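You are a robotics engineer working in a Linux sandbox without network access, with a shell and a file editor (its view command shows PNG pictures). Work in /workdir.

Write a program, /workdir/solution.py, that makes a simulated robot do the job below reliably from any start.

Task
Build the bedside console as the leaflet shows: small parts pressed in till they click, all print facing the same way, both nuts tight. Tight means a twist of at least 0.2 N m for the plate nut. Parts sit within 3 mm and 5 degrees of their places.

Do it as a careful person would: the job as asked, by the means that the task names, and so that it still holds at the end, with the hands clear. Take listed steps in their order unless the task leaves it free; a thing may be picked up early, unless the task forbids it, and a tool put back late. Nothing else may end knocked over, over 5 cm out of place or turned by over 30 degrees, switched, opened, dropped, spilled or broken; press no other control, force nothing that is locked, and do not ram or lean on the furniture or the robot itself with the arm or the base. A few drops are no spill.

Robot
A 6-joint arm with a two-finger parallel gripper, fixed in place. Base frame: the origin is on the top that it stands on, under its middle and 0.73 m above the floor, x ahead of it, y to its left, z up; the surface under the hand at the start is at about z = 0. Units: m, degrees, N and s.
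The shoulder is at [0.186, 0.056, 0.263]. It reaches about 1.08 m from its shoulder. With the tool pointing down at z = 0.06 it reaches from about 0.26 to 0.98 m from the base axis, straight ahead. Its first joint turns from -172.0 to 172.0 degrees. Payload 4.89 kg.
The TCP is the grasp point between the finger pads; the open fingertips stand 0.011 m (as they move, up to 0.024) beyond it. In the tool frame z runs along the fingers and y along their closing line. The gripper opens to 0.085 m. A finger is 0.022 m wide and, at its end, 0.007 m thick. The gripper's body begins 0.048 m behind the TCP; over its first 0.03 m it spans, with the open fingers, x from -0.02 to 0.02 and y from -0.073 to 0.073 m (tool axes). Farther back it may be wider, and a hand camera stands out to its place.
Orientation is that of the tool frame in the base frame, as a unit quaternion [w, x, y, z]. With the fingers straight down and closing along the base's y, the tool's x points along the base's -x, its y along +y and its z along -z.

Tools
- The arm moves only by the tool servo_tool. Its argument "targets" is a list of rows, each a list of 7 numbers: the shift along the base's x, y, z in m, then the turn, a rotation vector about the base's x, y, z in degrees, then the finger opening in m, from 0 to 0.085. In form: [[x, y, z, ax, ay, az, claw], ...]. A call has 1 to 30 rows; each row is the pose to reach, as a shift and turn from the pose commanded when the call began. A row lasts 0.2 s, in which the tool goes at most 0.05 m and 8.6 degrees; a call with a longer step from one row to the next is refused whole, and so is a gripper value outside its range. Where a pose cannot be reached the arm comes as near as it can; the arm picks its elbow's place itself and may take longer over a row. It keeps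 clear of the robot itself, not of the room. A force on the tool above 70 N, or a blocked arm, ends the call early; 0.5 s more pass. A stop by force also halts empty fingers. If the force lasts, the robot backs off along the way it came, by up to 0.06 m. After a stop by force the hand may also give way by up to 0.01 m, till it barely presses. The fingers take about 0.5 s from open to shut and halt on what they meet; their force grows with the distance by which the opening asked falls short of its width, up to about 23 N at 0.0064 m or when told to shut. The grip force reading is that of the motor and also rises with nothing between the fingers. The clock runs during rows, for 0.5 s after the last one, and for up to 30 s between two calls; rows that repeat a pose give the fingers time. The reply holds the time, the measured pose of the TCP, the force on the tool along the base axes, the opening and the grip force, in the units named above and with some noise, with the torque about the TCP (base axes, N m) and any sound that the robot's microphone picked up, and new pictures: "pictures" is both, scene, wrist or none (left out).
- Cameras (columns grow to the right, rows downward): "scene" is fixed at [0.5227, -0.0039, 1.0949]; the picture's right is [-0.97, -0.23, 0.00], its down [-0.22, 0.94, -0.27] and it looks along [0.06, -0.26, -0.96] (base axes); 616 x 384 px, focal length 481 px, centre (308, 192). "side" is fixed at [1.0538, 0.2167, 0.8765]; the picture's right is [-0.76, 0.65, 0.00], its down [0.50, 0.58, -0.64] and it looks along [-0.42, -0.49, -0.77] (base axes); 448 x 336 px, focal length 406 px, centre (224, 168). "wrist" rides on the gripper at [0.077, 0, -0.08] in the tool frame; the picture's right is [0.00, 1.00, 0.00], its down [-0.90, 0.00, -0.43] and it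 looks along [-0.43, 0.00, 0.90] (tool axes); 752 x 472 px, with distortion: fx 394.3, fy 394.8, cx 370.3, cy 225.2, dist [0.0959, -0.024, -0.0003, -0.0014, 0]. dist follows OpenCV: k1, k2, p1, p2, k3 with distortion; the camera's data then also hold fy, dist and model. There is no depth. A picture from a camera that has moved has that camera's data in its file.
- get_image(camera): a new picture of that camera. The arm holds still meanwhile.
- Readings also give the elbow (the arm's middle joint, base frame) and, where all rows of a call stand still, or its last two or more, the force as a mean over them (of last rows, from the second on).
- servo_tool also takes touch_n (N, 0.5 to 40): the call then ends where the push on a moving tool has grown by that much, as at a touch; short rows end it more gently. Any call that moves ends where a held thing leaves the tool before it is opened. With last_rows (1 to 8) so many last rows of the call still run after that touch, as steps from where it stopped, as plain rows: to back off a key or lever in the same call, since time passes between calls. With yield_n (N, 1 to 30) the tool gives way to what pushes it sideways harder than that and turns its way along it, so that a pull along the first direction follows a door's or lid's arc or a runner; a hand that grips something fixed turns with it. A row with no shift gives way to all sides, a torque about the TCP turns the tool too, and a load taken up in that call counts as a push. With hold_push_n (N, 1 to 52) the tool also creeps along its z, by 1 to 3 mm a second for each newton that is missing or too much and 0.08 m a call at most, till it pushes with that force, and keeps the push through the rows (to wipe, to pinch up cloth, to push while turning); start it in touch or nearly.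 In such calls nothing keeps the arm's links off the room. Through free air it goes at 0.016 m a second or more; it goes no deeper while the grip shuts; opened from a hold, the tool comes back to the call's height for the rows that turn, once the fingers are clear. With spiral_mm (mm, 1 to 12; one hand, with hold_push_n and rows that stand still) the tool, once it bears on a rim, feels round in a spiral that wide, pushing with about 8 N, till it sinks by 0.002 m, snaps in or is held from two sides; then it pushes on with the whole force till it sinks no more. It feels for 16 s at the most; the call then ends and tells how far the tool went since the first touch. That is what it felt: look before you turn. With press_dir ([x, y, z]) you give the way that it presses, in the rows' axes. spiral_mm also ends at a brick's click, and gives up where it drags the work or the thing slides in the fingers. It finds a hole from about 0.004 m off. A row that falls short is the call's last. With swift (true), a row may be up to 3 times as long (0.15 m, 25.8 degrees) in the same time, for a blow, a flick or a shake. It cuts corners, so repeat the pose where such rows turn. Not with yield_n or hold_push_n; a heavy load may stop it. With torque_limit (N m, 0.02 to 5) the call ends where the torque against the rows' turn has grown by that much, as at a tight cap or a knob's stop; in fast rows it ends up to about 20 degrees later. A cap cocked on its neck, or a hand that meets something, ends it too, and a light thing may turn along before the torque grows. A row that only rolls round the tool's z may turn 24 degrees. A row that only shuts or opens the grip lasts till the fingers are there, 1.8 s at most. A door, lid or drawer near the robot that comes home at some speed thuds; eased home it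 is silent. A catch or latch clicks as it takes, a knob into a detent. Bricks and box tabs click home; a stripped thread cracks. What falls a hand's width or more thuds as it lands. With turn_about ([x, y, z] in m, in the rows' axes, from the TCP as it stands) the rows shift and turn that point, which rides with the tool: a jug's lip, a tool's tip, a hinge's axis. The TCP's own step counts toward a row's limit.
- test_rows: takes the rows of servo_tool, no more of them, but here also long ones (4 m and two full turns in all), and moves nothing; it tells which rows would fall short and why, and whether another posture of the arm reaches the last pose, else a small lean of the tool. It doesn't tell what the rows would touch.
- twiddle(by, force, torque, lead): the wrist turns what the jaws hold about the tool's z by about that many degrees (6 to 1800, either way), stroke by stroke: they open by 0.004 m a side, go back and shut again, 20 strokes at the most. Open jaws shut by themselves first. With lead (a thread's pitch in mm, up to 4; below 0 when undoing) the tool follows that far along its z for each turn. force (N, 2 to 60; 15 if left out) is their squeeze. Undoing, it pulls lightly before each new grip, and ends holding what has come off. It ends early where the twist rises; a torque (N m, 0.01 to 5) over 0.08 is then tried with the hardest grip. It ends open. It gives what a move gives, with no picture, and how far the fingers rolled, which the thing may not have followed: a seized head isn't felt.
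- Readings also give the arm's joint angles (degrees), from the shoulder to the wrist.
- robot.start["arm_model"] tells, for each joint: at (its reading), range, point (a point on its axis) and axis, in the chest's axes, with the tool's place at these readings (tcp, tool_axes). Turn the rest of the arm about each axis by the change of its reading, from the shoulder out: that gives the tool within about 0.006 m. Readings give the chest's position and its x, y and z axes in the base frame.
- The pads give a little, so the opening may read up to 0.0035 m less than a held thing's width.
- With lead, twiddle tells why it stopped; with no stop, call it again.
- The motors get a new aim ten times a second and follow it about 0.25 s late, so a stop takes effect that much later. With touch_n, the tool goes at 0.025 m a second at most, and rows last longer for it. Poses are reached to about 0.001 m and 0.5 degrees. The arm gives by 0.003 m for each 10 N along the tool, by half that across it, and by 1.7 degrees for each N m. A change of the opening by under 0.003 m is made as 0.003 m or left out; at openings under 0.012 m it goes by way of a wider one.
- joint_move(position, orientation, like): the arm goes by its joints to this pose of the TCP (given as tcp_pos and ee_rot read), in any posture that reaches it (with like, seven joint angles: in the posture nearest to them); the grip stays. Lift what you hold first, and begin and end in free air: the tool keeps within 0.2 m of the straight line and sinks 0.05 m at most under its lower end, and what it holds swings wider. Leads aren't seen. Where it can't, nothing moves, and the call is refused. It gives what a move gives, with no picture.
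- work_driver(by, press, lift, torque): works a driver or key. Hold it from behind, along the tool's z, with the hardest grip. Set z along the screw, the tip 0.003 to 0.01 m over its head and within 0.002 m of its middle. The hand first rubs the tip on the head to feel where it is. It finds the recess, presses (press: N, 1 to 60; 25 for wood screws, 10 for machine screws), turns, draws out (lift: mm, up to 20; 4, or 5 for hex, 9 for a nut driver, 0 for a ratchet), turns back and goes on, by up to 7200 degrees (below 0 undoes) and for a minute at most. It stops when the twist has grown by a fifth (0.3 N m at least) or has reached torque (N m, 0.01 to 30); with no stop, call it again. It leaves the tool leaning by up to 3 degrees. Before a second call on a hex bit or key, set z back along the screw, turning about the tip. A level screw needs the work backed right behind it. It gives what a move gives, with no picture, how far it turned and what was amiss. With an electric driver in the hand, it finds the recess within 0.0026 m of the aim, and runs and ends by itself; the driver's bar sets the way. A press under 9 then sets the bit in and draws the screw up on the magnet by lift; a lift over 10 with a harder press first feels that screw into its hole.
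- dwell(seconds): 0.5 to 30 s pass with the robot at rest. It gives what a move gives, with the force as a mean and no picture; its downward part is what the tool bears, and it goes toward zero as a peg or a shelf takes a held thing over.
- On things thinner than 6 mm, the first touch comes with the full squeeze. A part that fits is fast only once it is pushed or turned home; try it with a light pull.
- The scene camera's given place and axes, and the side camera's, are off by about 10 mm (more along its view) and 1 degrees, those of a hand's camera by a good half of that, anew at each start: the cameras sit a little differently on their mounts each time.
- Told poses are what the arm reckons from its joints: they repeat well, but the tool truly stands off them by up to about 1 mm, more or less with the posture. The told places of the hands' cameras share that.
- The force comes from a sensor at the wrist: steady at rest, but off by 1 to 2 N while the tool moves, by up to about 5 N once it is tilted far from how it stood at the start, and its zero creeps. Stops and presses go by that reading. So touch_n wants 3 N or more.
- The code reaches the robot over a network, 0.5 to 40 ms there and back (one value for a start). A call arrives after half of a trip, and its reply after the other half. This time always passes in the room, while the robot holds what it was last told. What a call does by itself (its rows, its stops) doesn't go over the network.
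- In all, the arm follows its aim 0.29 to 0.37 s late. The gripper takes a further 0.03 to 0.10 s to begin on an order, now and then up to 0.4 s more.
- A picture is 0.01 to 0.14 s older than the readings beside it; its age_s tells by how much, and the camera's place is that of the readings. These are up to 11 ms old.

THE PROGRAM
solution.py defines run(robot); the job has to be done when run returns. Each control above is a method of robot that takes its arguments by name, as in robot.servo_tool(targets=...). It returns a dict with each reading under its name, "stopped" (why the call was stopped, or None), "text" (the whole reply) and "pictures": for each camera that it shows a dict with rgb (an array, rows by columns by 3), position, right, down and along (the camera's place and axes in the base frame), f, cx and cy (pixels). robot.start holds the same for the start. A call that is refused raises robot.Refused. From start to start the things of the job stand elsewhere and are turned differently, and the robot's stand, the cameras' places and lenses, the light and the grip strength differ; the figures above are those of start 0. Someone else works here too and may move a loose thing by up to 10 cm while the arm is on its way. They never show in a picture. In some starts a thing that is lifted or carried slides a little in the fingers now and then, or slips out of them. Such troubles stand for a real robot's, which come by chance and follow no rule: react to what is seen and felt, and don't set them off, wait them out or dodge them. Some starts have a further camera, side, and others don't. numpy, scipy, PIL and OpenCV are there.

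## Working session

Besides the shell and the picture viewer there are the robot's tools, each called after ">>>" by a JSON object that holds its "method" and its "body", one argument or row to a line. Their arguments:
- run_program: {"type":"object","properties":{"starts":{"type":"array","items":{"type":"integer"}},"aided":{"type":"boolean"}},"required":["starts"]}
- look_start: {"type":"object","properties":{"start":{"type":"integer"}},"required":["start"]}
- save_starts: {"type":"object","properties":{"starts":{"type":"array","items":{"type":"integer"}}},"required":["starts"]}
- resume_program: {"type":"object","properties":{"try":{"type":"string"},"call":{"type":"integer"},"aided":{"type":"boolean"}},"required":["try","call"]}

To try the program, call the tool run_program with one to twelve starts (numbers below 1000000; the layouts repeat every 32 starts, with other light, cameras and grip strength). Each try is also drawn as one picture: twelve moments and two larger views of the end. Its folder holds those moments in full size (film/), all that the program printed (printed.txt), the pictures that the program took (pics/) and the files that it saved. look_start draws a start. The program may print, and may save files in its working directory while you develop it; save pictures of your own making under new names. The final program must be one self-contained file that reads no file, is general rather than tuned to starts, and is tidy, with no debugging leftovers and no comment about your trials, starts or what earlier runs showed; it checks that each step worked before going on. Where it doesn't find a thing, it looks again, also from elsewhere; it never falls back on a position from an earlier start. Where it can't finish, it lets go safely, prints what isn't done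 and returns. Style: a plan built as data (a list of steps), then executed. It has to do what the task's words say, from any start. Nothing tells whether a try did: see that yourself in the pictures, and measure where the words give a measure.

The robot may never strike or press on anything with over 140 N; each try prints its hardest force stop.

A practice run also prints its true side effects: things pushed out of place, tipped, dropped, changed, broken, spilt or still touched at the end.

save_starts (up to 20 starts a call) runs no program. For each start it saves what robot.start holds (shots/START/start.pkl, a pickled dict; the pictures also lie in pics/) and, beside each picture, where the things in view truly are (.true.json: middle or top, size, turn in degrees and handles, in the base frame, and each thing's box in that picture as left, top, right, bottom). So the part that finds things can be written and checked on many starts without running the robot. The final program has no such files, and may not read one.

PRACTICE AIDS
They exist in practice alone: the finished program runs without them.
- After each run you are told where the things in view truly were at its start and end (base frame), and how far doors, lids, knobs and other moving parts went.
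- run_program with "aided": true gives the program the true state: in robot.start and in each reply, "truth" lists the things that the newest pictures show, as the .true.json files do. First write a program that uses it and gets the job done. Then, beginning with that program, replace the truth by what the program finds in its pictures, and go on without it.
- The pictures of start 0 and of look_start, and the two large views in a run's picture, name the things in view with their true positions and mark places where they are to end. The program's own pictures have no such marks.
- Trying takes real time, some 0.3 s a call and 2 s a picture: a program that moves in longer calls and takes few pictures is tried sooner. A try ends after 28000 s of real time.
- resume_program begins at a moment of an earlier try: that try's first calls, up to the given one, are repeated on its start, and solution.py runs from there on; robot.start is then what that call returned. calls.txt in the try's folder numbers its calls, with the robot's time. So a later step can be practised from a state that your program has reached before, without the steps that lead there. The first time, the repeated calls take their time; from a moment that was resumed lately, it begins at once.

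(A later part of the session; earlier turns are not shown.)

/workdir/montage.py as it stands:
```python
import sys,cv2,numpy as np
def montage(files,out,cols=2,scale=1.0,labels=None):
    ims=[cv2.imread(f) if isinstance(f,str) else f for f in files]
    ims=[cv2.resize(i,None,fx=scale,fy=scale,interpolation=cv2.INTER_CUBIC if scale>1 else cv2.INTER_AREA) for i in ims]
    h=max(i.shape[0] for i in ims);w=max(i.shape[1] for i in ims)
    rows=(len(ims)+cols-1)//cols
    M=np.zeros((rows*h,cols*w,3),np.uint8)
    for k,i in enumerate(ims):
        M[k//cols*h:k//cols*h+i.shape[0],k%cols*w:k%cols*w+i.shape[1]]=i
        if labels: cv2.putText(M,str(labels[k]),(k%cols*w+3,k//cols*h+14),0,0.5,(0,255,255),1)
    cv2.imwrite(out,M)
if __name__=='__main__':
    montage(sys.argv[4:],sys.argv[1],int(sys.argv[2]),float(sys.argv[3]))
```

View /workdir/tmp/m1.png

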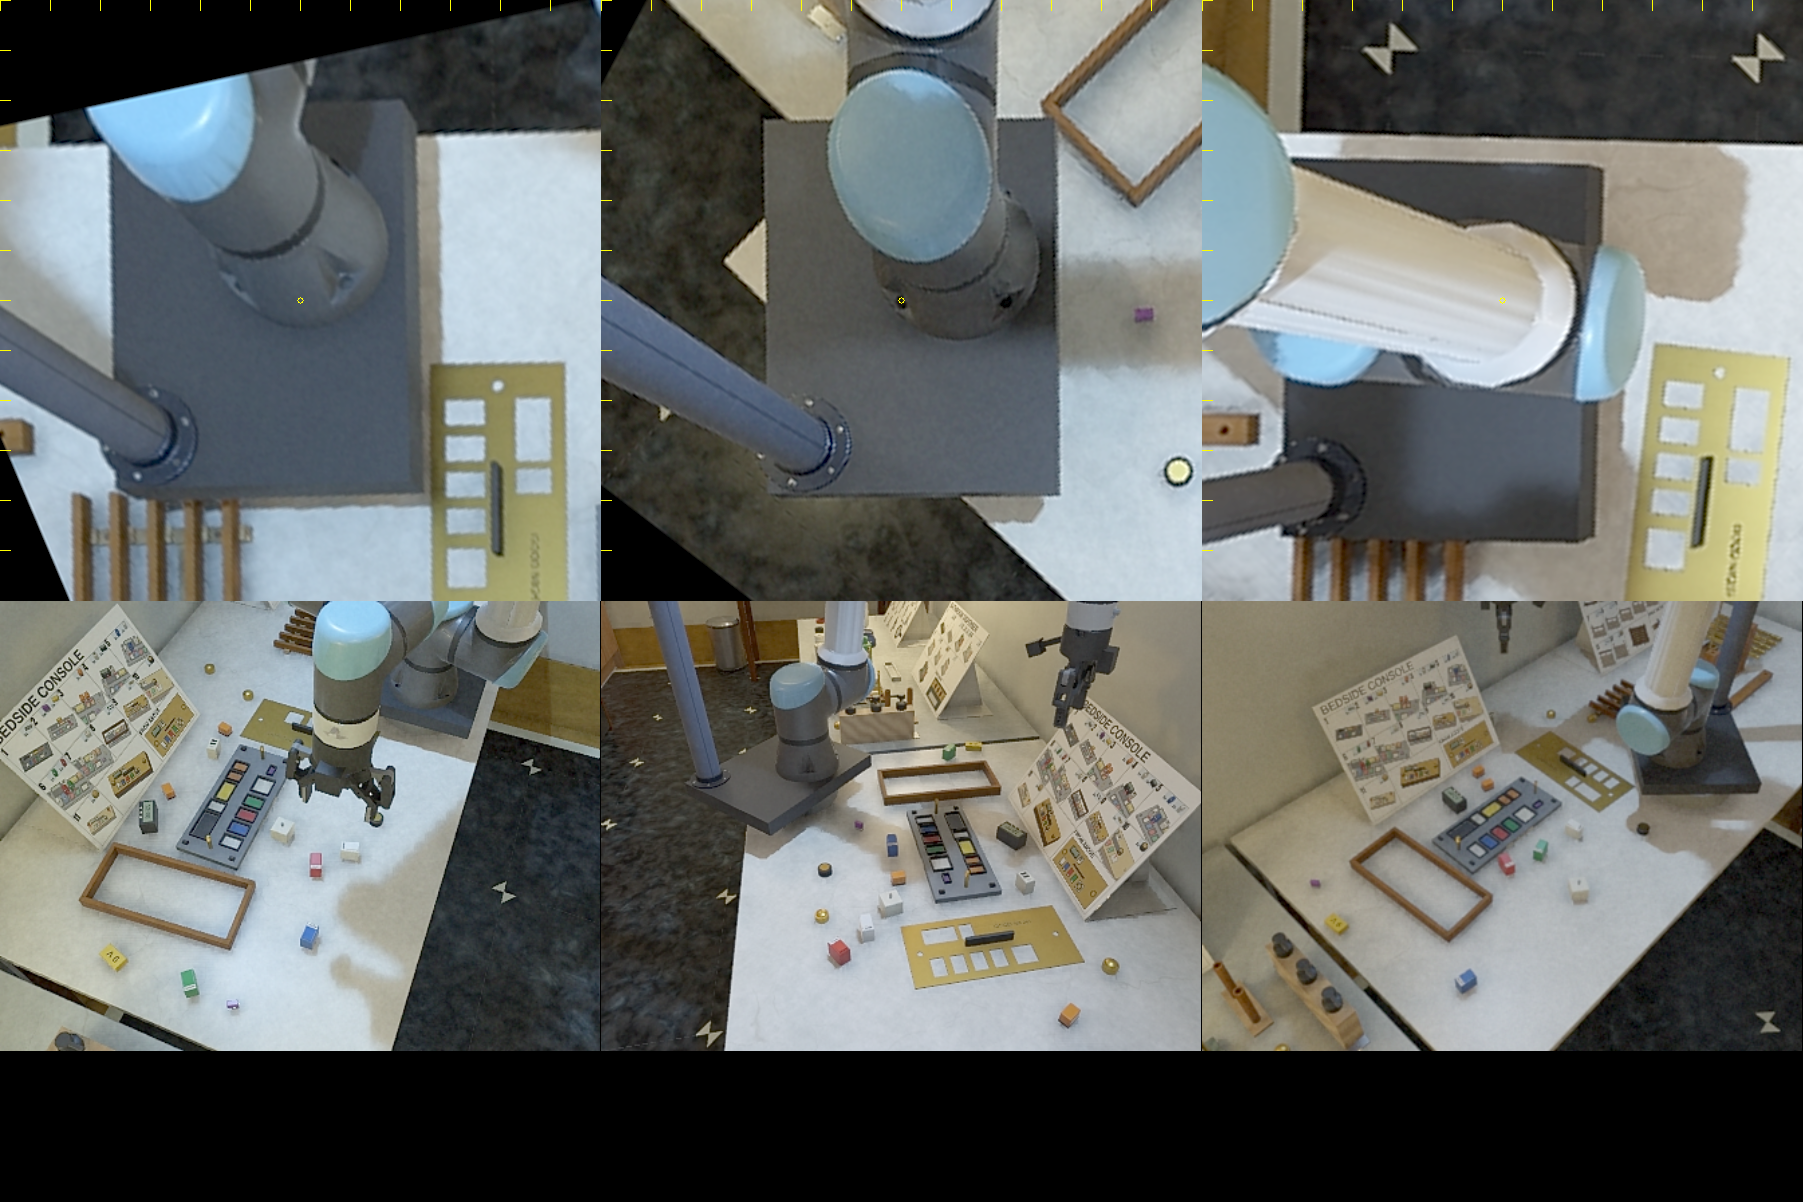

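View /workdir/tmp/m2.png

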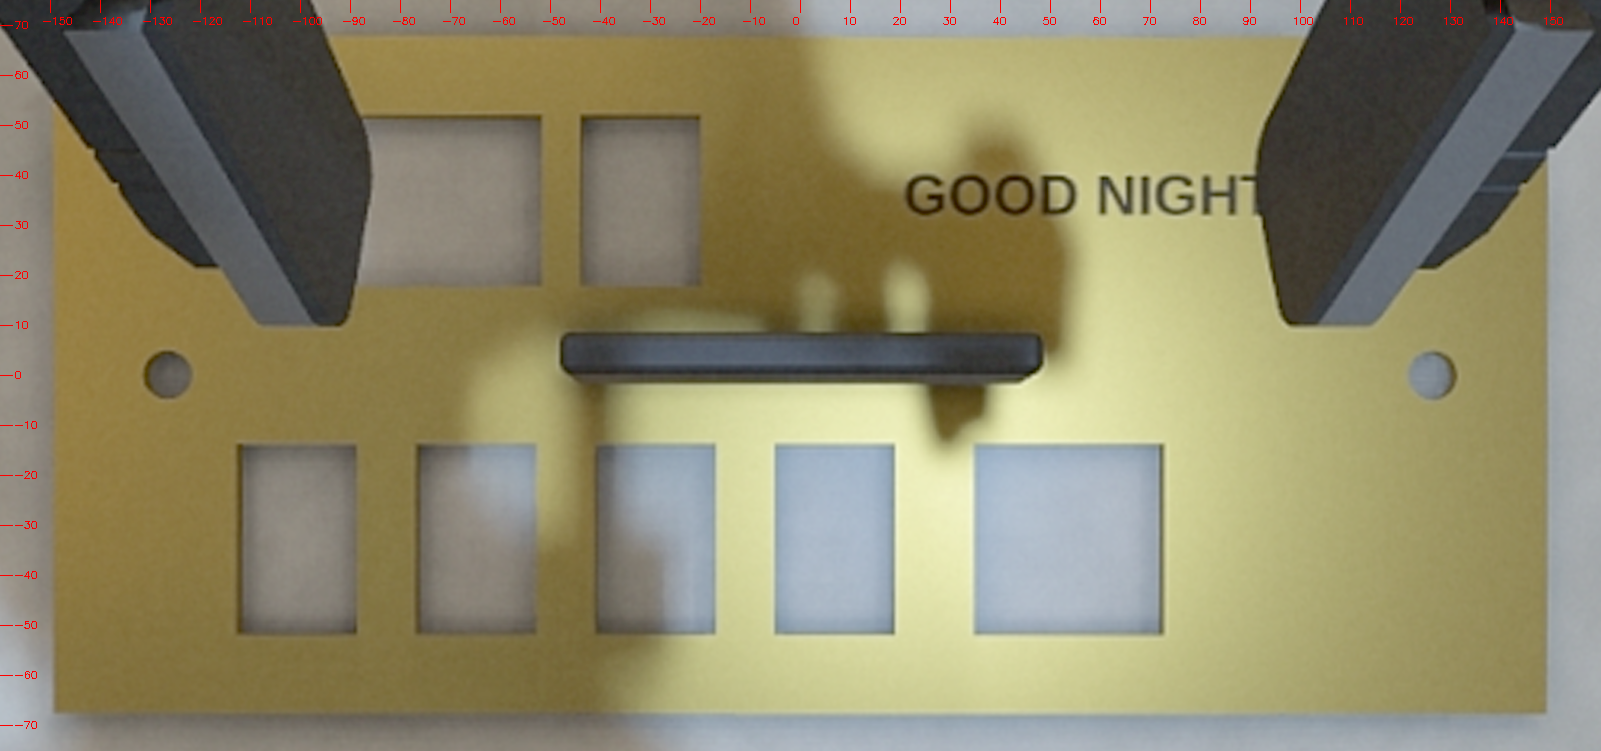

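```bash
cd /workdir; ls; ls src tmp runs; cat src/a_head.py; cat src/b_kit.py
```

```text
body.py
dev.py
fitgeo.py
lib0.py
lib1.py
montage.py
pics
runs
shots
solution.py
src
start0
tmp
v0.py
runs:
002_start1
004_start0
005_start0
006_start0
007_start0

src:
a_head.py
b_kit.py
c_camera.py

tmp:
chposes.pkl
geo.pkl
m1.png
m2.png
t1.py
t2.py
t3.py
t4.py
t5.py
"""Builds the bedside console: small parts, surround, face plate, dimmer cap and nuts.

The hand camera is calibrated on the chassis, the loose parts are found by fitting edge
models to its pictures, and the steps of PLAN are then carried out and checked one by one.
Poses are 4x4 matrices in metres; the kit's drawings are in millimetres.
"""
import itertools
from dataclasses import dataclass, field

import cv2
import numpy as np

MM = 1e-3


class Trouble(Exception):
    """A step did not work out; the text says why."""


# ---------------------------------------------------------------- poses

def frame(x=0.0, y=0.0, z=0.0, yaw=0.0):
    """A shift, and a turn about the vertical in degrees."""
    c, s = np.cos(np.radians(yaw)), np.sin(np.radians(yaw))
    return np.array([[c, -s, 0, x], [s, c, 0, y], [0, 0, 1, z], [0, 0, 0, 1.0]])


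def twist(six):
    """The pose of a shift and a rotation vector in radians."""
    pose = np.eye(4)
    pose[:3, :3] = cv2.Rodrigues(np.array(six[3:], float))[0]
    pose[:3, 3] = six[:3]
    return pose


def pitched(degrees):
    return twist([0, 0, 0, 0, np.radians(degrees), 0])


def inverse(pose):
    result = np.eye(4)
    result[:3, :3] = pose[:3, :3].T
    result[:3, 3] = -pose[:3, :3].T @ pose[:3, 3]
    return result


def apply(pose, points):
    return np.asarray(points) @ pose[:3, :3].T + pose[:3, 3]


def raised(pose, height):
    return frame(z=height) @ pose


def turn_between(a, b):
    """The rotation vector in degrees, about the base axes, that takes pose a to pose b."""
    return np.degrees(cv2.Rodrigues(b[:3, :3] @ a[:3, :3].T)[0].ravel())


def distance(a, b):
    return np.linalg.norm(a[:3, 3] - b[:3, 3])


def yaw_of(pose):
    return np.degrees(np.arctan2(pose[1, 0], pose[0, 0]))


def tilt_of(pose):
    """How far the pose's z axis is from the vertical, up or down, in degrees."""
    return np.degrees(np.arccos(min(1.0, abs(pose[2, 2]))))


def wrap(degrees):
    return (degrees + 180) % 360 - 180


def unit(vectors):
    return vectors / (np.linalg.norm(vectors, axis=-1, keepdims=True) + 1e-12)


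def box(x0, x1, y0, y1, z0, z1):
    """A box given in millimetres, as its pose and half sizes."""
    low, high = np.array([x0, y0, z0]) * MM, np.array([x1, y1, z1]) * MM
    return frame(*(low + high) / 2), (high - low) / 2


def placed(pose, boxes):
    return [(pose @ own, half) for own, half in boxes]


def in_boxes(boxes, points):
    """The points in each box's own axes, and the boxes' half sizes."""
    poses = np.array([pose for pose, _ in boxes])
    halves = np.array([half for _, half in boxes])
    return (points[None] - poses[:, None, :3, 3]) @ poses[:, :3, :3], halves[:, None]


def clearance(balls, boxes):
    """The least gap between balls (rows of x, y, z, radius) and boxes."""
    if not boxes:
        return np.inf
    local, half = in_boxes(boxes, balls[:, :3])
    out = np.abs(local) - half
    gaps = np.linalg.norm(np.maximum(out, 0), axis=2) + np.minimum(out.max(2), 0)
    return (gaps - balls[:, 3]).min()


def hidden(points, eye, boxes):
    """Which points have a box between them and the eye."""
    if not boxes or not len(points):
        return np.zeros(len(points), bool)
    start, half = in_boxes(boxes, points + 2.5 * MM * unit(eye - points))
    ray = in_boxes(boxes, eye[None])[0] - start + 1e-12
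    first, second = (-half - start) / ray, (half - start) / ray
    enter, leave = np.minimum(first, second).max(2), np.maximum(first, second).min(2)
    return ((enter < leave) & (leave > 0) & (enter < 1)).any(0)


# ---------------------------------------------------------------- the kit

# An edge model has a row for each sample: its place, the edge's direction, the normals of the
# two faces that meet there, the way to its brighter side if known, and whether it shows only
# as an outline.
PLACE, ALONG, FACE_A, FACE_B, BRIGHT, OUTLINE = (
    slice(0, 3), slice(3, 6), slice(6, 9), slice(9, 12), slice(12, 15), 15)
UP = np.array([0.0, 0.0, 1.0])


def edge(start, end, face_a, face_b, step, bright=(0, 0, 0), outline=False):
    length = np.linalg.norm(end - start)
    count = max(1, int(length / step))
    return [np.r_[(start + (end - start) * (k + 1) / (count + 1)) * MM, (end - start) / length,
                  face_a, face_b, bright, outline] for k in range(count)]


def oblong(width, depth, z, x=0.0, y=0.0):
    return np.array([[x + u * width / 2, y + v * depth / 2, z]
                     for u, v in ((-1, -1), (1, -1), (1, 1), (-1, 1))])


def circle(diameter, z, x=0.0, y=0.0):
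    angles = np.radians(np.arange(0, 360, 15))
    return np.c_[x + diameter / 2 * np.cos(angles), y + diameter / 2 * np.sin(angles),
                 np.full(len(angles), z)]


def loft(rings, step=3.0):
    """The edges of a solid through these rings, from the lowest up."""
    count = len(rings[0])
    sides = [unit(np.cross(np.roll(low, -1, 0) - low, high - low))
             for low, high in zip(rings, rings[1:])]
    faces = [np.tile(-UP, (count, 1))] + sides + [np.tile(UP, (count, 1))]
    rows = []
    for level, ring in enumerate(rings):
        for k in range(count):
            rows += edge(ring[k - 1], ring[k], faces[level][k - 1], faces[level + 1][k - 1], step)
            if level < len(sides) and rings[level + 1][k, 2] - ring[k, 2] > step:
                rows += edge(ring[k], rings[level + 1][k], sides[level][k - 1], sides[level][k],
                             step, outline=count > 4)
    return rows


def rim(ring, step, facing=0, bright=0):
    """A level ring of edges. It shows where its outer (facing 1) or inner (-1) wall does, or
    from anywhere above (0), and is brighter outside (bright 1) or inside (-1)."""
    rows = []
    for start, end in zip(np.roll(ring, 1, 0), ring):
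        out = unit(np.cross(end - start, UP))
        face = unit(facing * out - 0.08 * UP) if facing else UP
        rows += edge(start, end, face, face, step, bright * out)
    return rows


def walls(width, depth, thickness, z0, z1, x=0.0, y=0.0):
    """Four boxes round an opening."""
    x0, x1, y0, y1 = x - width / 2, x + width / 2, y - depth / 2, y + depth / 2
    return [box(x0 - thickness, x1 + thickness, y0 - thickness, y0, z0, z1),
            box(x0 - thickness, x1 + thickness, y1, y1 + thickness, z0, z1),
            box(x0 - thickness, x0, y0, y1, z0, z1), box(x1, x1 + thickness, y0, y1, z0, z1)]


@dataclass(eq=False)
class Kind:
    """A kind of part. Its own axes: x as its print reads, z up from the middle of its foot."""
    name: str
    size: tuple             # width, depth and height in mm
    top: float              # height of its top face in mm
    colour: tuple           # that of its top face, where the table's is (1, 1, 1)
    edges: list
    grip: float             # height of the fingertips in mm
    symmetry: int = 360     # turns by this many degrees change nothing; 0 for a round part
    marks: list = field(default_factory=list)   # strokes on top: shade, width, points
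    boxes: list = None

    def __post_init__(self):
        self.edges = np.array(self.edges)
        width, depth, height = self.size
        self.large = width > 100
        if self.boxes is None:
            self.boxes = [box(-width / 2, width / 2, -depth / 2, depth / 2, 0, height)]


def block(width, depth, height):
    return loft([oblong(width, depth, 0), oblong(width, depth, height)])


def module(width, depth):
    """The bevelled housing of the parts that show through the face plate."""
    return loft([oblong(width, depth, 0), oblong(width, depth, 31.5),
                 oblong(width - 2, depth - 2, 34)])


def switch(name, colour, label):
    marks = [(label, 6.5, [(-6.5, -13.3), (6.5, -13.3)]), (label - 1, 3.5, [(-6, -13), (6, -13)])]
    return Kind(name, (22, 36, 38), 34, colour, module(22, 36), 14, marks=marks)


DECK, RIM_TOP, STUD_TOP, STUD_X = 15.0, 23.4, 56.0, 126.5
SOCKETS = {  # x, y, width and depth on the chassis, and the colour of the socket's floor
    "clock module": (-83, 35, 60, 32, (60, 62, 70)),
    "charging module": (-32, 35, 22, 32, (170, 175, 175)),
    "block battery": (12, 35, 46, 26, (165, 150, 35)),
    "left relay": (56, 35, 19, 28, (165, 100, 45)),
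    "right relay": (85, 35, 19, 28, (165, 100, 45)),
    "white switch": (-101, -33, 22, 36, (170, 175, 185)),
    "blue switch": (-65, -33, 22, 36, (35, 70, 160)),
    "red switch": (-29, -33, 22, 36, (150, 35, 40)),
    "green switch": (7, -33, 22, 36, (35, 125, 70)),
    "dimmer module": (54, -33, 36, 36, (170, 175, 175)),
    "fuse": (100, -33, 19, 9, (90, 45, 130)),
}
WINDOWS = [SOCKETS[name][:4] for name in SOCKETS if name.endswith(("module", "switch"))]

CHASSIS_EDGES = np.array(
    rim(oblong(298.3, 135, DECK), 12, -1, 1)
    + [row for x, y, w, d, _ in SOCKETS.values()
       for row in rim(oblong(w + 6.6, d + 6.6, DECK, x, y), 6, 1, 1)
       + rim(oblong(w + 3.7, d + 3.7, RIM_TOP, x, y), 6, -1, 1)
       + rim(oblong(w + 1.3, d + 1.3, DECK, x, y), 6, -1, -1)])
SOCKET_WALLS = [wall for x, y, w, d, _ in SOCKETS.values()
                for wall in walls(w + 1.3, d + 1.3, 2.6, DECK, RIM_TOP, x, y)]
CHASSIS_BOXES = [box(-150, 150, -68, 68, 0, DECK), box(-119, 116, -55, 55, DECK, RIM_TOP)] + [
    box(x - 4, x + 4, -4, 4, DECK, STUD_TOP) for x in (-STUD_X, STUD_X)]

FUSE = Kind("fuse", (19, 9, 23), 23, (0.55, 0.2, 0.65),
            block(18.6, 8.6, 23), 12, 180)
BATTERY = Kind("block battery", (46, 26, 18), 18, (1.05, 0.8, 0.12), block(46, 26, 18), 11, marks=[
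    (-1, 2, [(-11, -3.5), (-8, -4.8), (-5, -3), (-4.5, 2), (-6, 5), (-10, 5), (-11.5, 2),
             (-10, -0.5), (-5, 0)]), (-1, 2, [(3, 5.5), (7.2, -4.8), (11.5, 5.5)])])
RELAY = Kind("relay", (19, 28, 24), 24, (1.1, 0.5, 0.12),
             loft([oblong(19, 28, 0), oblong(17.8, 26.8, 23.8)]), 12, 180)
CLOCK = Kind("clock module", (60, 32, 36), 34, (0.55, 0.65, 0.5),
             module(60, 32) + rim(oblong(50, 19, 34.3, 0, 2), 3, 0, -1), 14, marks=[
                 (1, 19, [(-17, 2), (17, 2)]), (1, 4, [(-12, -12), (-12, -12)]),
                 (1, 4, [(0, -12), (0, -12)]), (1, 4, [(12, -12), (12, -12)])])
CHARGER = Kind("charging module", (22, 32, 36), 34, (1.1, 1.1, 1.05), module(22, 32), 14, marks=[
    (-1, 5.5, [(-4, 7.5), (4, 7.5)]), (-1, 5.5, [(-4, -1.5), (4, -1.5)])])
DIMMER = Kind("dimmer module", (36, 36, 44), 34, (1.1, 1.1, 1.05), module(36, 36), 14, 90,
              boxes=[box(-18, 18, -18, 18, 0, 34), box(-2.5, 2.5, -2.5, 2.5, 34, 44)])
WHITE = switch("white switch", (1.1, 1.1, 1.1), 0)
BLUE = switch("blue switch", (0.2, 0.4, 0.9), 2)
RED = switch("red switch", (0.95, 0.2, 0.2), 2)
GREEN = switch("green switch", (0.2, 0.7, 0.28), 2)
CAP = Kind("dimmer cap", (30, 30, 17), 17, (0.9, 0.75, 0.25),
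           loft([circle(30, 0), circle(30, 14), circle(27, 17)]) + rim(circle(20, 17), 3, 0, -1),
           6, 0)
NUT = Kind("plate nut", (27, 27, 20), 15, (0.9, 0.72, 0.2),
           loft([circle(26.5, 0), circle(26.5, 13), circle(24, 15)]), 9, 0)
SURROUND = Kind("teak surround", (300, 136, 26), 26, (0.5, 0.25, 0.1),
                loft([oblong(300, 136, 0), oblong(300, 136, 26)], 10)
                + rim(oblong(280, 116, 26), 10) + rim(oblong(280, 116, 0), 10, -1),
                10, 180, boxes=walls(280, 116, 10, 0, 26))
PLATE = Kind("face plate", (300, 136, 24), 3, (0.85, 0.7, 0.2),
             rim(oblong(300, 136, 3), 10)
             + [row for x, y, w, d in WINDOWS for row in rim(oblong(w + 2, d + 2, 3, x, y), 5, 1)
                + rim(oblong(w + 2, d + 2, 0, x, y), 5, -1)],
             8, boxes=[box(-150, 150, -68, 68, 0, 3), box(-44, 44, -2, 6, 3, 24)])
```

```bash
cd /workdir; cat src/c_camera.py; cat dev.py; cat tmp/t5.py; cat lib1.py
```

```text
# ---------------------------------------------------------------- pictures

def finger_length(opening):
    """How far the fingertips stand beyond the TCP."""
    return np.interp(opening, [0, 0.012, 0.025, 0.04, 0.055, 0.07, 0.085],
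                     [0.0244, 0.0246, 0.0243, 0.0228, 0.0203, 0.0166, 0.011])


def finger_hulls(opening):
    """Corners, in the tool frame, of convex pieces that enclose the two fingers."""
    gap, tip = opening / 2, finger_length(opening)
    pieces = [[(0.011, gap, tip), (0.011, gap + 0.007, tip), (0.011, gap, tip - 0.038)],
              [(0.008, gap + 0.011, tip - 0.002), (0.008, gap + 0.015, tip - 0.03),
               (0.011, gap + 0.007, tip - 0.038)],
              [(0.02, gap + 0.002, tip - 0.034), (0.02, gap + 0.02, tip - 0.03),
               (0.014, gap + 0.038, tip - 0.033), (0.014, 0.08, -0.06), (0.02, gap / 2, -0.05)]]
    return [np.array([(u * x, v * y, z) for x, y, z in piece for u in (-1, 1)])
            for piece in pieces for v in (-1, 1)]


class Shot:
    """A picture without its distortion, with its camera and the pixels that show the room."""

    def __init__(self, picture, mount=np.eye(4), tool=None, opening=None):
        self.lens = np.array([[picture["f"], 0, picture["cx"]],
                              [0, picture.get("fy", picture["f"]), picture["cy"]], [0, 0, 1]])
        rgb = np.asarray(picture["rgb"], np.uint8)
        self.size = rgb.shape[1::-1]
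        maps = cv2.initUndistortRectifyMap(self.lens, np.array(picture.get("dist", [0.0] * 5)),
                                           None, self.lens, self.size, cv2.CV_32FC1)
        self.rgb = cv2.remap(rgb, *maps, cv2.INTER_CUBIC, borderMode=cv2.BORDER_REPLICATE)
        self.inside = cv2.remap(np.ones(rgb.shape[:2], np.uint8), *maps, cv2.INTER_NEAREST)
        u, _, v = np.linalg.svd(np.array([picture[k] for k in ("right", "down", "along")]).T)
        self.told = np.eye(4)
        self.told[:3, :3], self.told[:3, 3] = u @ v, picture["position"]
        self.tool, self.opening = tool, opening
        self.remount(mount)

    def remount(self, mount):
        """Sets how the camera truly stands off its told pose."""
        self.pose = self.told @ mount
        self.eye = self.pose[:3, 3]
        free = self.inside.copy()
        if self.tool is not None:
            for hull in finger_hulls(self.opening):
                corners = self.project(apply(self.tool, hull)).round().astype(np.int32)
                cv2.fillConvexPoly(free, cv2.convexHull(corners), 0)
        self.free = cv2.erode(free, np.ones((7, 7), np.uint8), borderValue=0)

    def pixels(self, points):
        """Where points given in the camera's axes fall."""
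        flat = points[..., :2] / np.maximum(points[..., 2:], 0.01)
        return flat * self.lens[[0, 1], [0, 1]] + self.lens[:2, 2]

    def project(self, points):
        return self.pixels(apply(inverse(self.pose), points))

    def shows(self, pixels):
        u, v = (np.clip(pixels[..., k].round(), 0, self.size[k] - 1).astype(int) for k in (0, 1))
        return self.free[v, u] > 0

    def plan(self, pose, half, pitch):
        """The picture laid on the plane z = 0 of a pose, within these half sizes, with rows
        along its y and columns along its x, and the cells that it covers."""
        size = tuple(2 * int(round(h / pitch)) + 1 for h in half)
        cells = np.array([[pitch, 0, -pitch * (size[0] // 2)], [0, pitch, -pitch * (size[1] // 2)],
                          [0, 0, 0], [0, 0, 1]])
        to_pixels = self.lens @ (inverse(self.pose) @ pose)[:3] @ cells
        blur = 0.4 * pitch * self.lens[0, 0] / abs(self.eye[2] - pose[2, 3])
        rgb = cv2.GaussianBlur(self.rgb, (0, 0), blur) if blur > 0.5 else self.rgb
        image = cv2.warpPerspective(rgb, to_pixels, size, flags=cv2.INTER_LINEAR
                                    | cv2.WARP_INVERSE_MAP, borderMode=cv2.BORDER_REPLICATE)
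        covered = cv2.warpPerspective(self.free, to_pixels, size, flags=cv2.WARP_INVERSE_MAP) > 0
        ahead = (to_pixels[2, 0] * np.arange(size[0]) + to_pixels[2, 2]
                 + to_pixels[2, 1] * np.arange(size[1])[:, None]) > 0
        return image, covered & ahead

    def match(self, edges, to_camera, reach, cover):
        """Seeks each visible edge sample within `reach` pixels, across its direction."""
        eye = inverse(to_camera)[:3, 3]
        sight = eye - edges[:, PLACE]
        a, b = ((edges[:, face] * sight).sum(1) > 0 for face in (FACE_A, FACE_B))
        edges = edges[np.where(edges[:, OUTLINE] > 0, a ^ b, a | b)]
        edges = edges[self.shows(self.pixels(apply(to_camera, edges[:, PLACE])))]
        edges = edges[~hidden(edges[:, PLACE], eye, cover)]
        if not len(edges):
            return Matches(self, np.zeros((0, 3)), np.zeros((0, 2)), np.zeros((0, 2)), np.zeros(0))
        at, ahead, bright = (self.pixels(apply(to_camera, edges[:, PLACE] + MM * shift))
                             for shift in (0, edges[:, ALONG], edges[:, BRIGHT]))
        along = unit(ahead - at)
        across = along[:, ::-1] * [-1, 1]
        steps = np.arange(-reach - 1, reach + 1.01, 0.5)
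        line = at[:, None] + steps[:, None] * across[:, None]
        profile = sum(np.sqrt(cv2.remap(self.rgb, (line + k * along[:, None]).astype(np.float32),
                                        None, cv2.INTER_CUBIC).astype(np.float32))
                      for k in (-2, -1, 0, 1, 2)) / 5
        change = profile[:, 2:] - profile[:, :-2]
        slope = np.linalg.norm(change, axis=2)
        slope *= change.sum(2) * ((bright - at) * across).sum(1)[:, None] >= 0
        left, middle, right = slope[:, :-2], slope[:, 1:-1], slope[:, 2:]
        steps = steps[2:-2]
        merit = ((middle >= left) & (middle > right)) * middle / (middle + 1.0) * np.exp(
            -(steps / reach) ** 2)
        best = np.arange(len(edges)), merit.argmax(1)
        left, middle, right = left[best], middle[best], right[best]
        offset = steps[best[1]] + 0.25 * (left - right) / np.minimum(left - 2 * middle + right, -1e-6)
        strength = (merit[best] > 0) * middle ** 2 / (middle ** 2 + 0.3 ** 2)
        return Matches(self, edges[:, PLACE], at + np.clip(offset, -reach, reach)[:, None] * across,
                       across, strength)


@dataclass
class Matches:
    """Model points and the edges found for them in one shot."""
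    shot: Shot
    points: np.ndarray
    found: np.ndarray
    across: np.ndarray
    strength: np.ndarray

    def misses(self, to_camera):
        return ((self.shot.pixels(apply(to_camera, self.points)) - self.found) * self.across).sum(1)


def adjust(matches, to_cameras, values, spread, tolerance):
    """Robust least squares: the values, each expected within its spread of zero, for which
    the model-to-camera poses to_cameras(values) best explain the matches."""
    def misses(trial):
        return np.concatenate([m.misses(pose) for m, pose in zip(matches, to_cameras(trial))])

    strength = np.concatenate([m.strength for m in matches])
    free = np.flatnonzero(spread)
    scale = np.eye(len(values))[free] * np.asarray(spread)[free, None]
    now = misses(values)
    slopes = np.array([(misses(values + 0.01 * row) - now) / 0.01 for row in scale]).T
    prior, step = values[free] / np.asarray(spread)[free], np.zeros(len(free))
    for _ in range(6):
        weight = strength / (1 + ((now + slopes @ step) / tolerance) ** 2)
        step = -np.linalg.solve((slopes.T * weight) @ slopes + np.eye(len(free)),
                                (slopes.T * weight) @ now + prior)
    return values + step @ scale


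def support(matches, to_cameras, tolerance=1.0):
    """The share of the visible samples that lie on an edge, and how many are visible."""
    good = np.concatenate([m.strength * np.exp(-0.5 * (m.misses(pose) / tolerance) ** 2)
                           for m, pose in zip(matches, to_cameras)])
    return good.sum() / (len(good) + 3), len(good)


ON_TABLE = np.array([0.01, 0.01, 0.0005, 0, 0, 0.2])


def fit(edges, guess, shots, own=(), others=(), spread=ON_TABLE, reaches=(6, 4, 3, 2, 2)):
    """The pose near a guess at which an edge model fits the shots, and its support.
    `own` boxes move with the model and `others` stand in the room; both may hide edges."""
    def to_cameras(values):
        pose = guess @ twist(values)
        return [inverse(shot.pose) @ pose for shot in shots]

    values = np.zeros(6)
    cover = list(own) + placed(inverse(guess), others)
    for reach in reaches:
        matches = [shot.match(edges, pose, reach, cover)
                   for shot, pose in zip(shots, to_cameras(values))]
        values = adjust(matches, to_cameras, values, spread, max(0.5, reach / 3))
    return guess @ twist(values), support(matches, to_cameras(values))[0]


# ---------------------------------------------------------------- finding the chassis

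def tints(rgb):
    """Colour features that change little with the light."""
    log = np.log(rgb.astype(np.float32) + 12)
    return np.dstack([log[..., 0] - log[..., 1], log[..., 2] - log[..., 1], 0.4 * log.mean(2)])


def chassis_pattern(pitch):
    image = np.full((161, 321, 3), (150, 155, 160), np.uint8)
    image[12:149, 10:311] = (80, 90, 108)
    for x, y, width, depth, colour in SOCKETS.values():
        for border, shade in ((3, 35), (-1, colour)):
            u, v = width // 2 + border, depth // 2 + border
            image[80 + y - v:81 + y + v, 160 + x - u:161 + x + u] = shade
    step = int(round(pitch / MM))
    return tints(cv2.GaussianBlur(image, (0, 0), step / 2)[::step, ::step])


def spot_chassis(shot, near, radius, turns, pitch):
    """Where, round a pose, a shot looks most like the empty chassis: likeness and pose."""
    pattern = chassis_pattern(pitch)
    best = (-1.0, near)
    for turn in turns:
        axes = near @ frame(yaw=turn)
        image, covered = shot.plan(raised(axes, 0.018), (radius + 0.16, radius + 0.08), pitch)
        image[~covered] = np.median(shot.rgb, axis=(0, 1))
        likeness = cv2.matchTemplate(tints(image), pattern, cv2.TM_CCOEFF_NORMED)
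        _, peak, _, (u, v) = cv2.minMaxLoc(likeness)
        if peak > best[0]:
            rows, columns = likeness.shape
            best = (peak, axes @ frame((u - columns // 2) * pitch, (v - rows // 2) * pitch))
    return best


def calibrate(shots, sightings):
    """The chassis's pose and the hand camera's mount from several shots of the chassis and
    its rough pose in each, and the support that these have."""
    guess = sightings[0]

    def to_cameras(values):
        chassis, mount = guess @ twist(values[:6]), twist(values[6:])
        return [inverse(shot.told @ mount) @ chassis for shot in shots]

    spread = np.array([0.03, 0.03, 0.0002, 0, 0, 0.1] + [0.007] * 3 + [0.012] * 3)
    corners = np.repeat(oblong(120, 50, DECK + 3) * MM, 2, axis=0)
    matches = [Matches(shot, corners, shot.project(apply(pose, corners)), np.tile(np.eye(2), (4, 1)),
                       np.ones(8)) for shot, pose in zip(shots, sightings)]
    values = np.zeros(12)
    for tolerance in (30, 5):
        values = adjust(matches, to_cameras, values, spread, tolerance)
    for reach in (7, 5, 4, 3, 2, 2, 2):
        matches = [shot.match(CHASSIS_EDGES, pose, reach, SOCKET_WALLS)
                   for shot, pose in zip(shots, to_cameras(values))]
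        values = adjust(matches, to_cameras, values, spread, max(0.5, reach / 4))
    return guess @ twist(values[:6]), twist(values[6:]), support(matches, to_cameras(values))[0]

import glob,pickle,json,time,sys
for f in sorted(glob.glob('/workdir/src/[a-y]_*.py')): exec(compile(open(f).read(),f,'exec'))
from montage import montage
np.set_printoptions(suppress=True,linewidth=170,precision=3)
def gam(i): return (255*(i[:,:,::-1]/255.)**0.6).astype(np.uint8)
def pose_from(r):
    w,x,y,z=unit(np.array(r['ee_rot'],float)); T=np.eye(4)
    from scipy.spatial.transform import Rotation
    T[:3,:3]=Rotation.from_quat([x,y,z,w]).as_matrix(); T[:3,3]=r['tcp_pos']; return T
def mkshot(r,mount=np.eye(4)): return Shot(r['pictures']['wrist'],mount,pose_from(r),r['grip_width'])
def six(T): return np.r_[T[:3,3]*1e3,turn_between(np.eye(4),T)].round(2)
def overlay(shot,edges,pose,own=(),others=(),scale=3,half=80,reach=2):
    tc=inverse(shot.pose)@pose; m=shot.match(edges,tc,reach,list(own)+placed(inverse(pose),others))
    c=shot.project(apply(pose,edges[:,:3].mean(0))).astype(int); rgb=gam(shot.rgb); rgb[shot.free==0,0]//=2
    im=cv2.copyMakeBorder(rgb,half,half,half,half,0); c=np.clip(c,0,[751,471]); im=cv2.resize(im[c[1]:c[1]+2*half,c[0]:c[0]+2*half],None,fx=scale,fy=scale,interpolation=cv2.INTER_CUBIC)
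    for u,d,s in zip(shot.pixels(apply(tc,m.points)),m.misses(tc),m.strength):
        cv2.circle(im,tuple(np.round((u-c+half+0.5)*scale-0.5).astype(int).tolist()),1,(0,255,0) if abs(d)<0.7 and s>0.4 else (0,0,255),-1)
    return im
exec(open('/workdir/dev.py').read())
o=pickle.load(open('runs/005_start0/out.pkl','rb')); o4=pickle.load(open('runs/004_start0/out.pkl','rb'));o6=pickle.load(open('runs/006_start0/out.pkl','rb'))
for idx in ((0,3,4,6,7,9),(0,4,7),(1,5,8),range(10)):
    t=time.time(); shots=[mkshot(o[k]) for k in idx]
    sg=[spot_chassis(s,frame(0.58,-0.32,0,178),0.04,range(-6,7,2),0.002) for s in shots]
    ch,mount,sup=calibrate(shots,[p for _,p in sg]); print(np.round([s for s,_ in sg],2),six(ch)[:3],yaw_of(ch),six(mount),sup,time.time()-t)
pickle.dump((ch,mount),open('tmp/cal0.pkl','wb'))
T={}
for t in o[0]['truth']: T.setdefault(t['name'],t)
ims=[]
for K,rs in ((DIMMER,o[10:12]),(CAP,o[12:14]),(RED,o[14:16]),(BLUE,o[16:18]),(WHITE,o[18:20]),(FUSE,o[22:24]),(NUT,o[24:26]),(BATTERY,[o[29],o4[14]]),(CLOCK,[o4[7],o4[8]]),(CHARGER,[o4[6],o4[8]]),(RELAY,[o4[5],o[27]])):
    t=T[K.name]; g=frame(*t['centre'][:2],0,t['yaw']); shots=[mkshot(r,mount) for r in rs]
    p,s=fit(K.edges,g,shots); print(K.name,six(inverse(g)@p),round(s,2),[six(inverse(p)@fit(K.edges,g,[sh])[0])[[0,1,2,5]] for sh in shots])
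    ims+=[overlay(sh,K.edges,p,half=80,scale=2) for sh in shots]
montage(ims,'tmp/m1.png',6)
ims=[]
for K,rs in ((PLATE,[o4[13],o[26],o[27]]),(SURROUND,[o[28],o4[14]])):
    t=T[K.name]; g=frame(*t['centre'][:2],0,t['yaw']); shots=[mkshot(r,mount) for r in rs]
    p,s=fit(K.edges,g,shots,K.boxes); print(K.name,six(inverse(g)@p),round(s,2),[six(inverse(p)@fit(K.edges,g,[sh],K.boxes)[0])[[0,1,2,5]] for sh in shots])
    ims+=[overlay(sh,K.edges,p,K.boxes,half=320,scale=1.5)[250:700] for sh in shots[-2:]]
for k in (0,15): s=mkshot(o6[k],mount); im=gam(s.rgb); im[s.free==0,2]=150; ims.append(im)
montage(ims,'tmp/m2.png',2)
import numpy as np, cv2, pickle
from scipy.spatial.transform import Rotation as Rot
DOWN=Rot.from_quat([0,1,0,0])
def rot_of(r):
    w,x,y,z=r['ee_rot']; return Rot.from_quat([x,y,z,w])
def Rz(a): return Rot.from_euler('z',a,degrees=True)
def tl(yaw,t=0): return Rz(yaw)*Rot.from_euler('y',-t,degrees=True)*DOWN
SKIP=('chest','elbow','joints allow','joint angles','truth')
def brief(r): return ' | '.join(l for l in r['text'].split('\n') if not l.startswith(SKIP))
OUT=[]
class Arm:
    def __init__(s,robot):
        s.r=robot; s.last=robot.start; s.sync(); s.g=min(s.last['grip_width'],0.085)
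    def sync(s): s.p=np.array(s.last['tcp_pos']); s.R=rot_of(s.last)
    def move(s,p=None,R=None,g=None,step=0.045,astep=8,hold=0,tag=None,**kw):
        p=s.p if p is None else np.array(p,float); R=s.R if R is None else R; g=s.g if g is None else g
        d=p-s.p; rv=(R*s.R.inv()).as_rotvec(degrees=True)
        n=max(1,int(np.ceil(max(np.linalg.norm(d)/step,np.linalg.norm(rv)/astep))))
        if n+hold>30:
            s.move(s.p+d/2,Rot.from_rotvec(rv/2,degrees=True)*s.R,g,step,astep); return s.move(p,R,g,step,astep,hold,tag,**kw)
        rows=[[*map(float,d*k/n),*map(float,rv*k/n),float(g)] for k in list(range(1,n+1))+[n]*hold]
        s.last=s.r.servo_tool(targets=rows,**kw); s.g=g
        if s.last['stopped'] or 'hold_push_n' in kw: s.sync()
        else: s.p=p; s.R=R
        if tag or s.last['stopped']: print(tag,'CMD',p.round(4),brief(s.last))
        if 'pictures' in kw: s.last['tag']=tag; OUT.append(s.last)
        return s.last
    def to(s,p,yaw,g=None,**kw):
        y0=np.degrees(np.arctan2(*(-s.R.apply([1,0,0]))[1::-1])); az=np.degrees(np.arctan2(s.p[1],s.p[0]))-15
        y0=az+(y0-az+180)%360-180
        if abs(yaw-y0)>150: s.move((s.p+p)/2,tl((yaw+y0)/2),g)
        return s.move(p,tl(yaw),g,**kw)
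def tip(w): return 0.024-(0.057-np.sqrt(0.057**2-(w/2-0.006)**2))
```

```bash
cd /workdir; sed -i '2s/.*/import glob,pickle,json,time,sys; sys.path.insert(0,"\/workdir")/' dev.py; head -3 dev.py; sed -i '1s/.*/import sys; sys.path.insert(0,"\/workdir")/' dev.py; head -3 dev.py
```

```text
import glob,pickle,json,time,sys
import glob,pickle,json,time,sys; sys.path.insert(0,"/workdir")
from montage import montage
import sys; sys.path.insert(0,"/workdir")
import glob,pickle,json,time,sys; sys.path.insert(0,"/workdir")
from montage import montage
```

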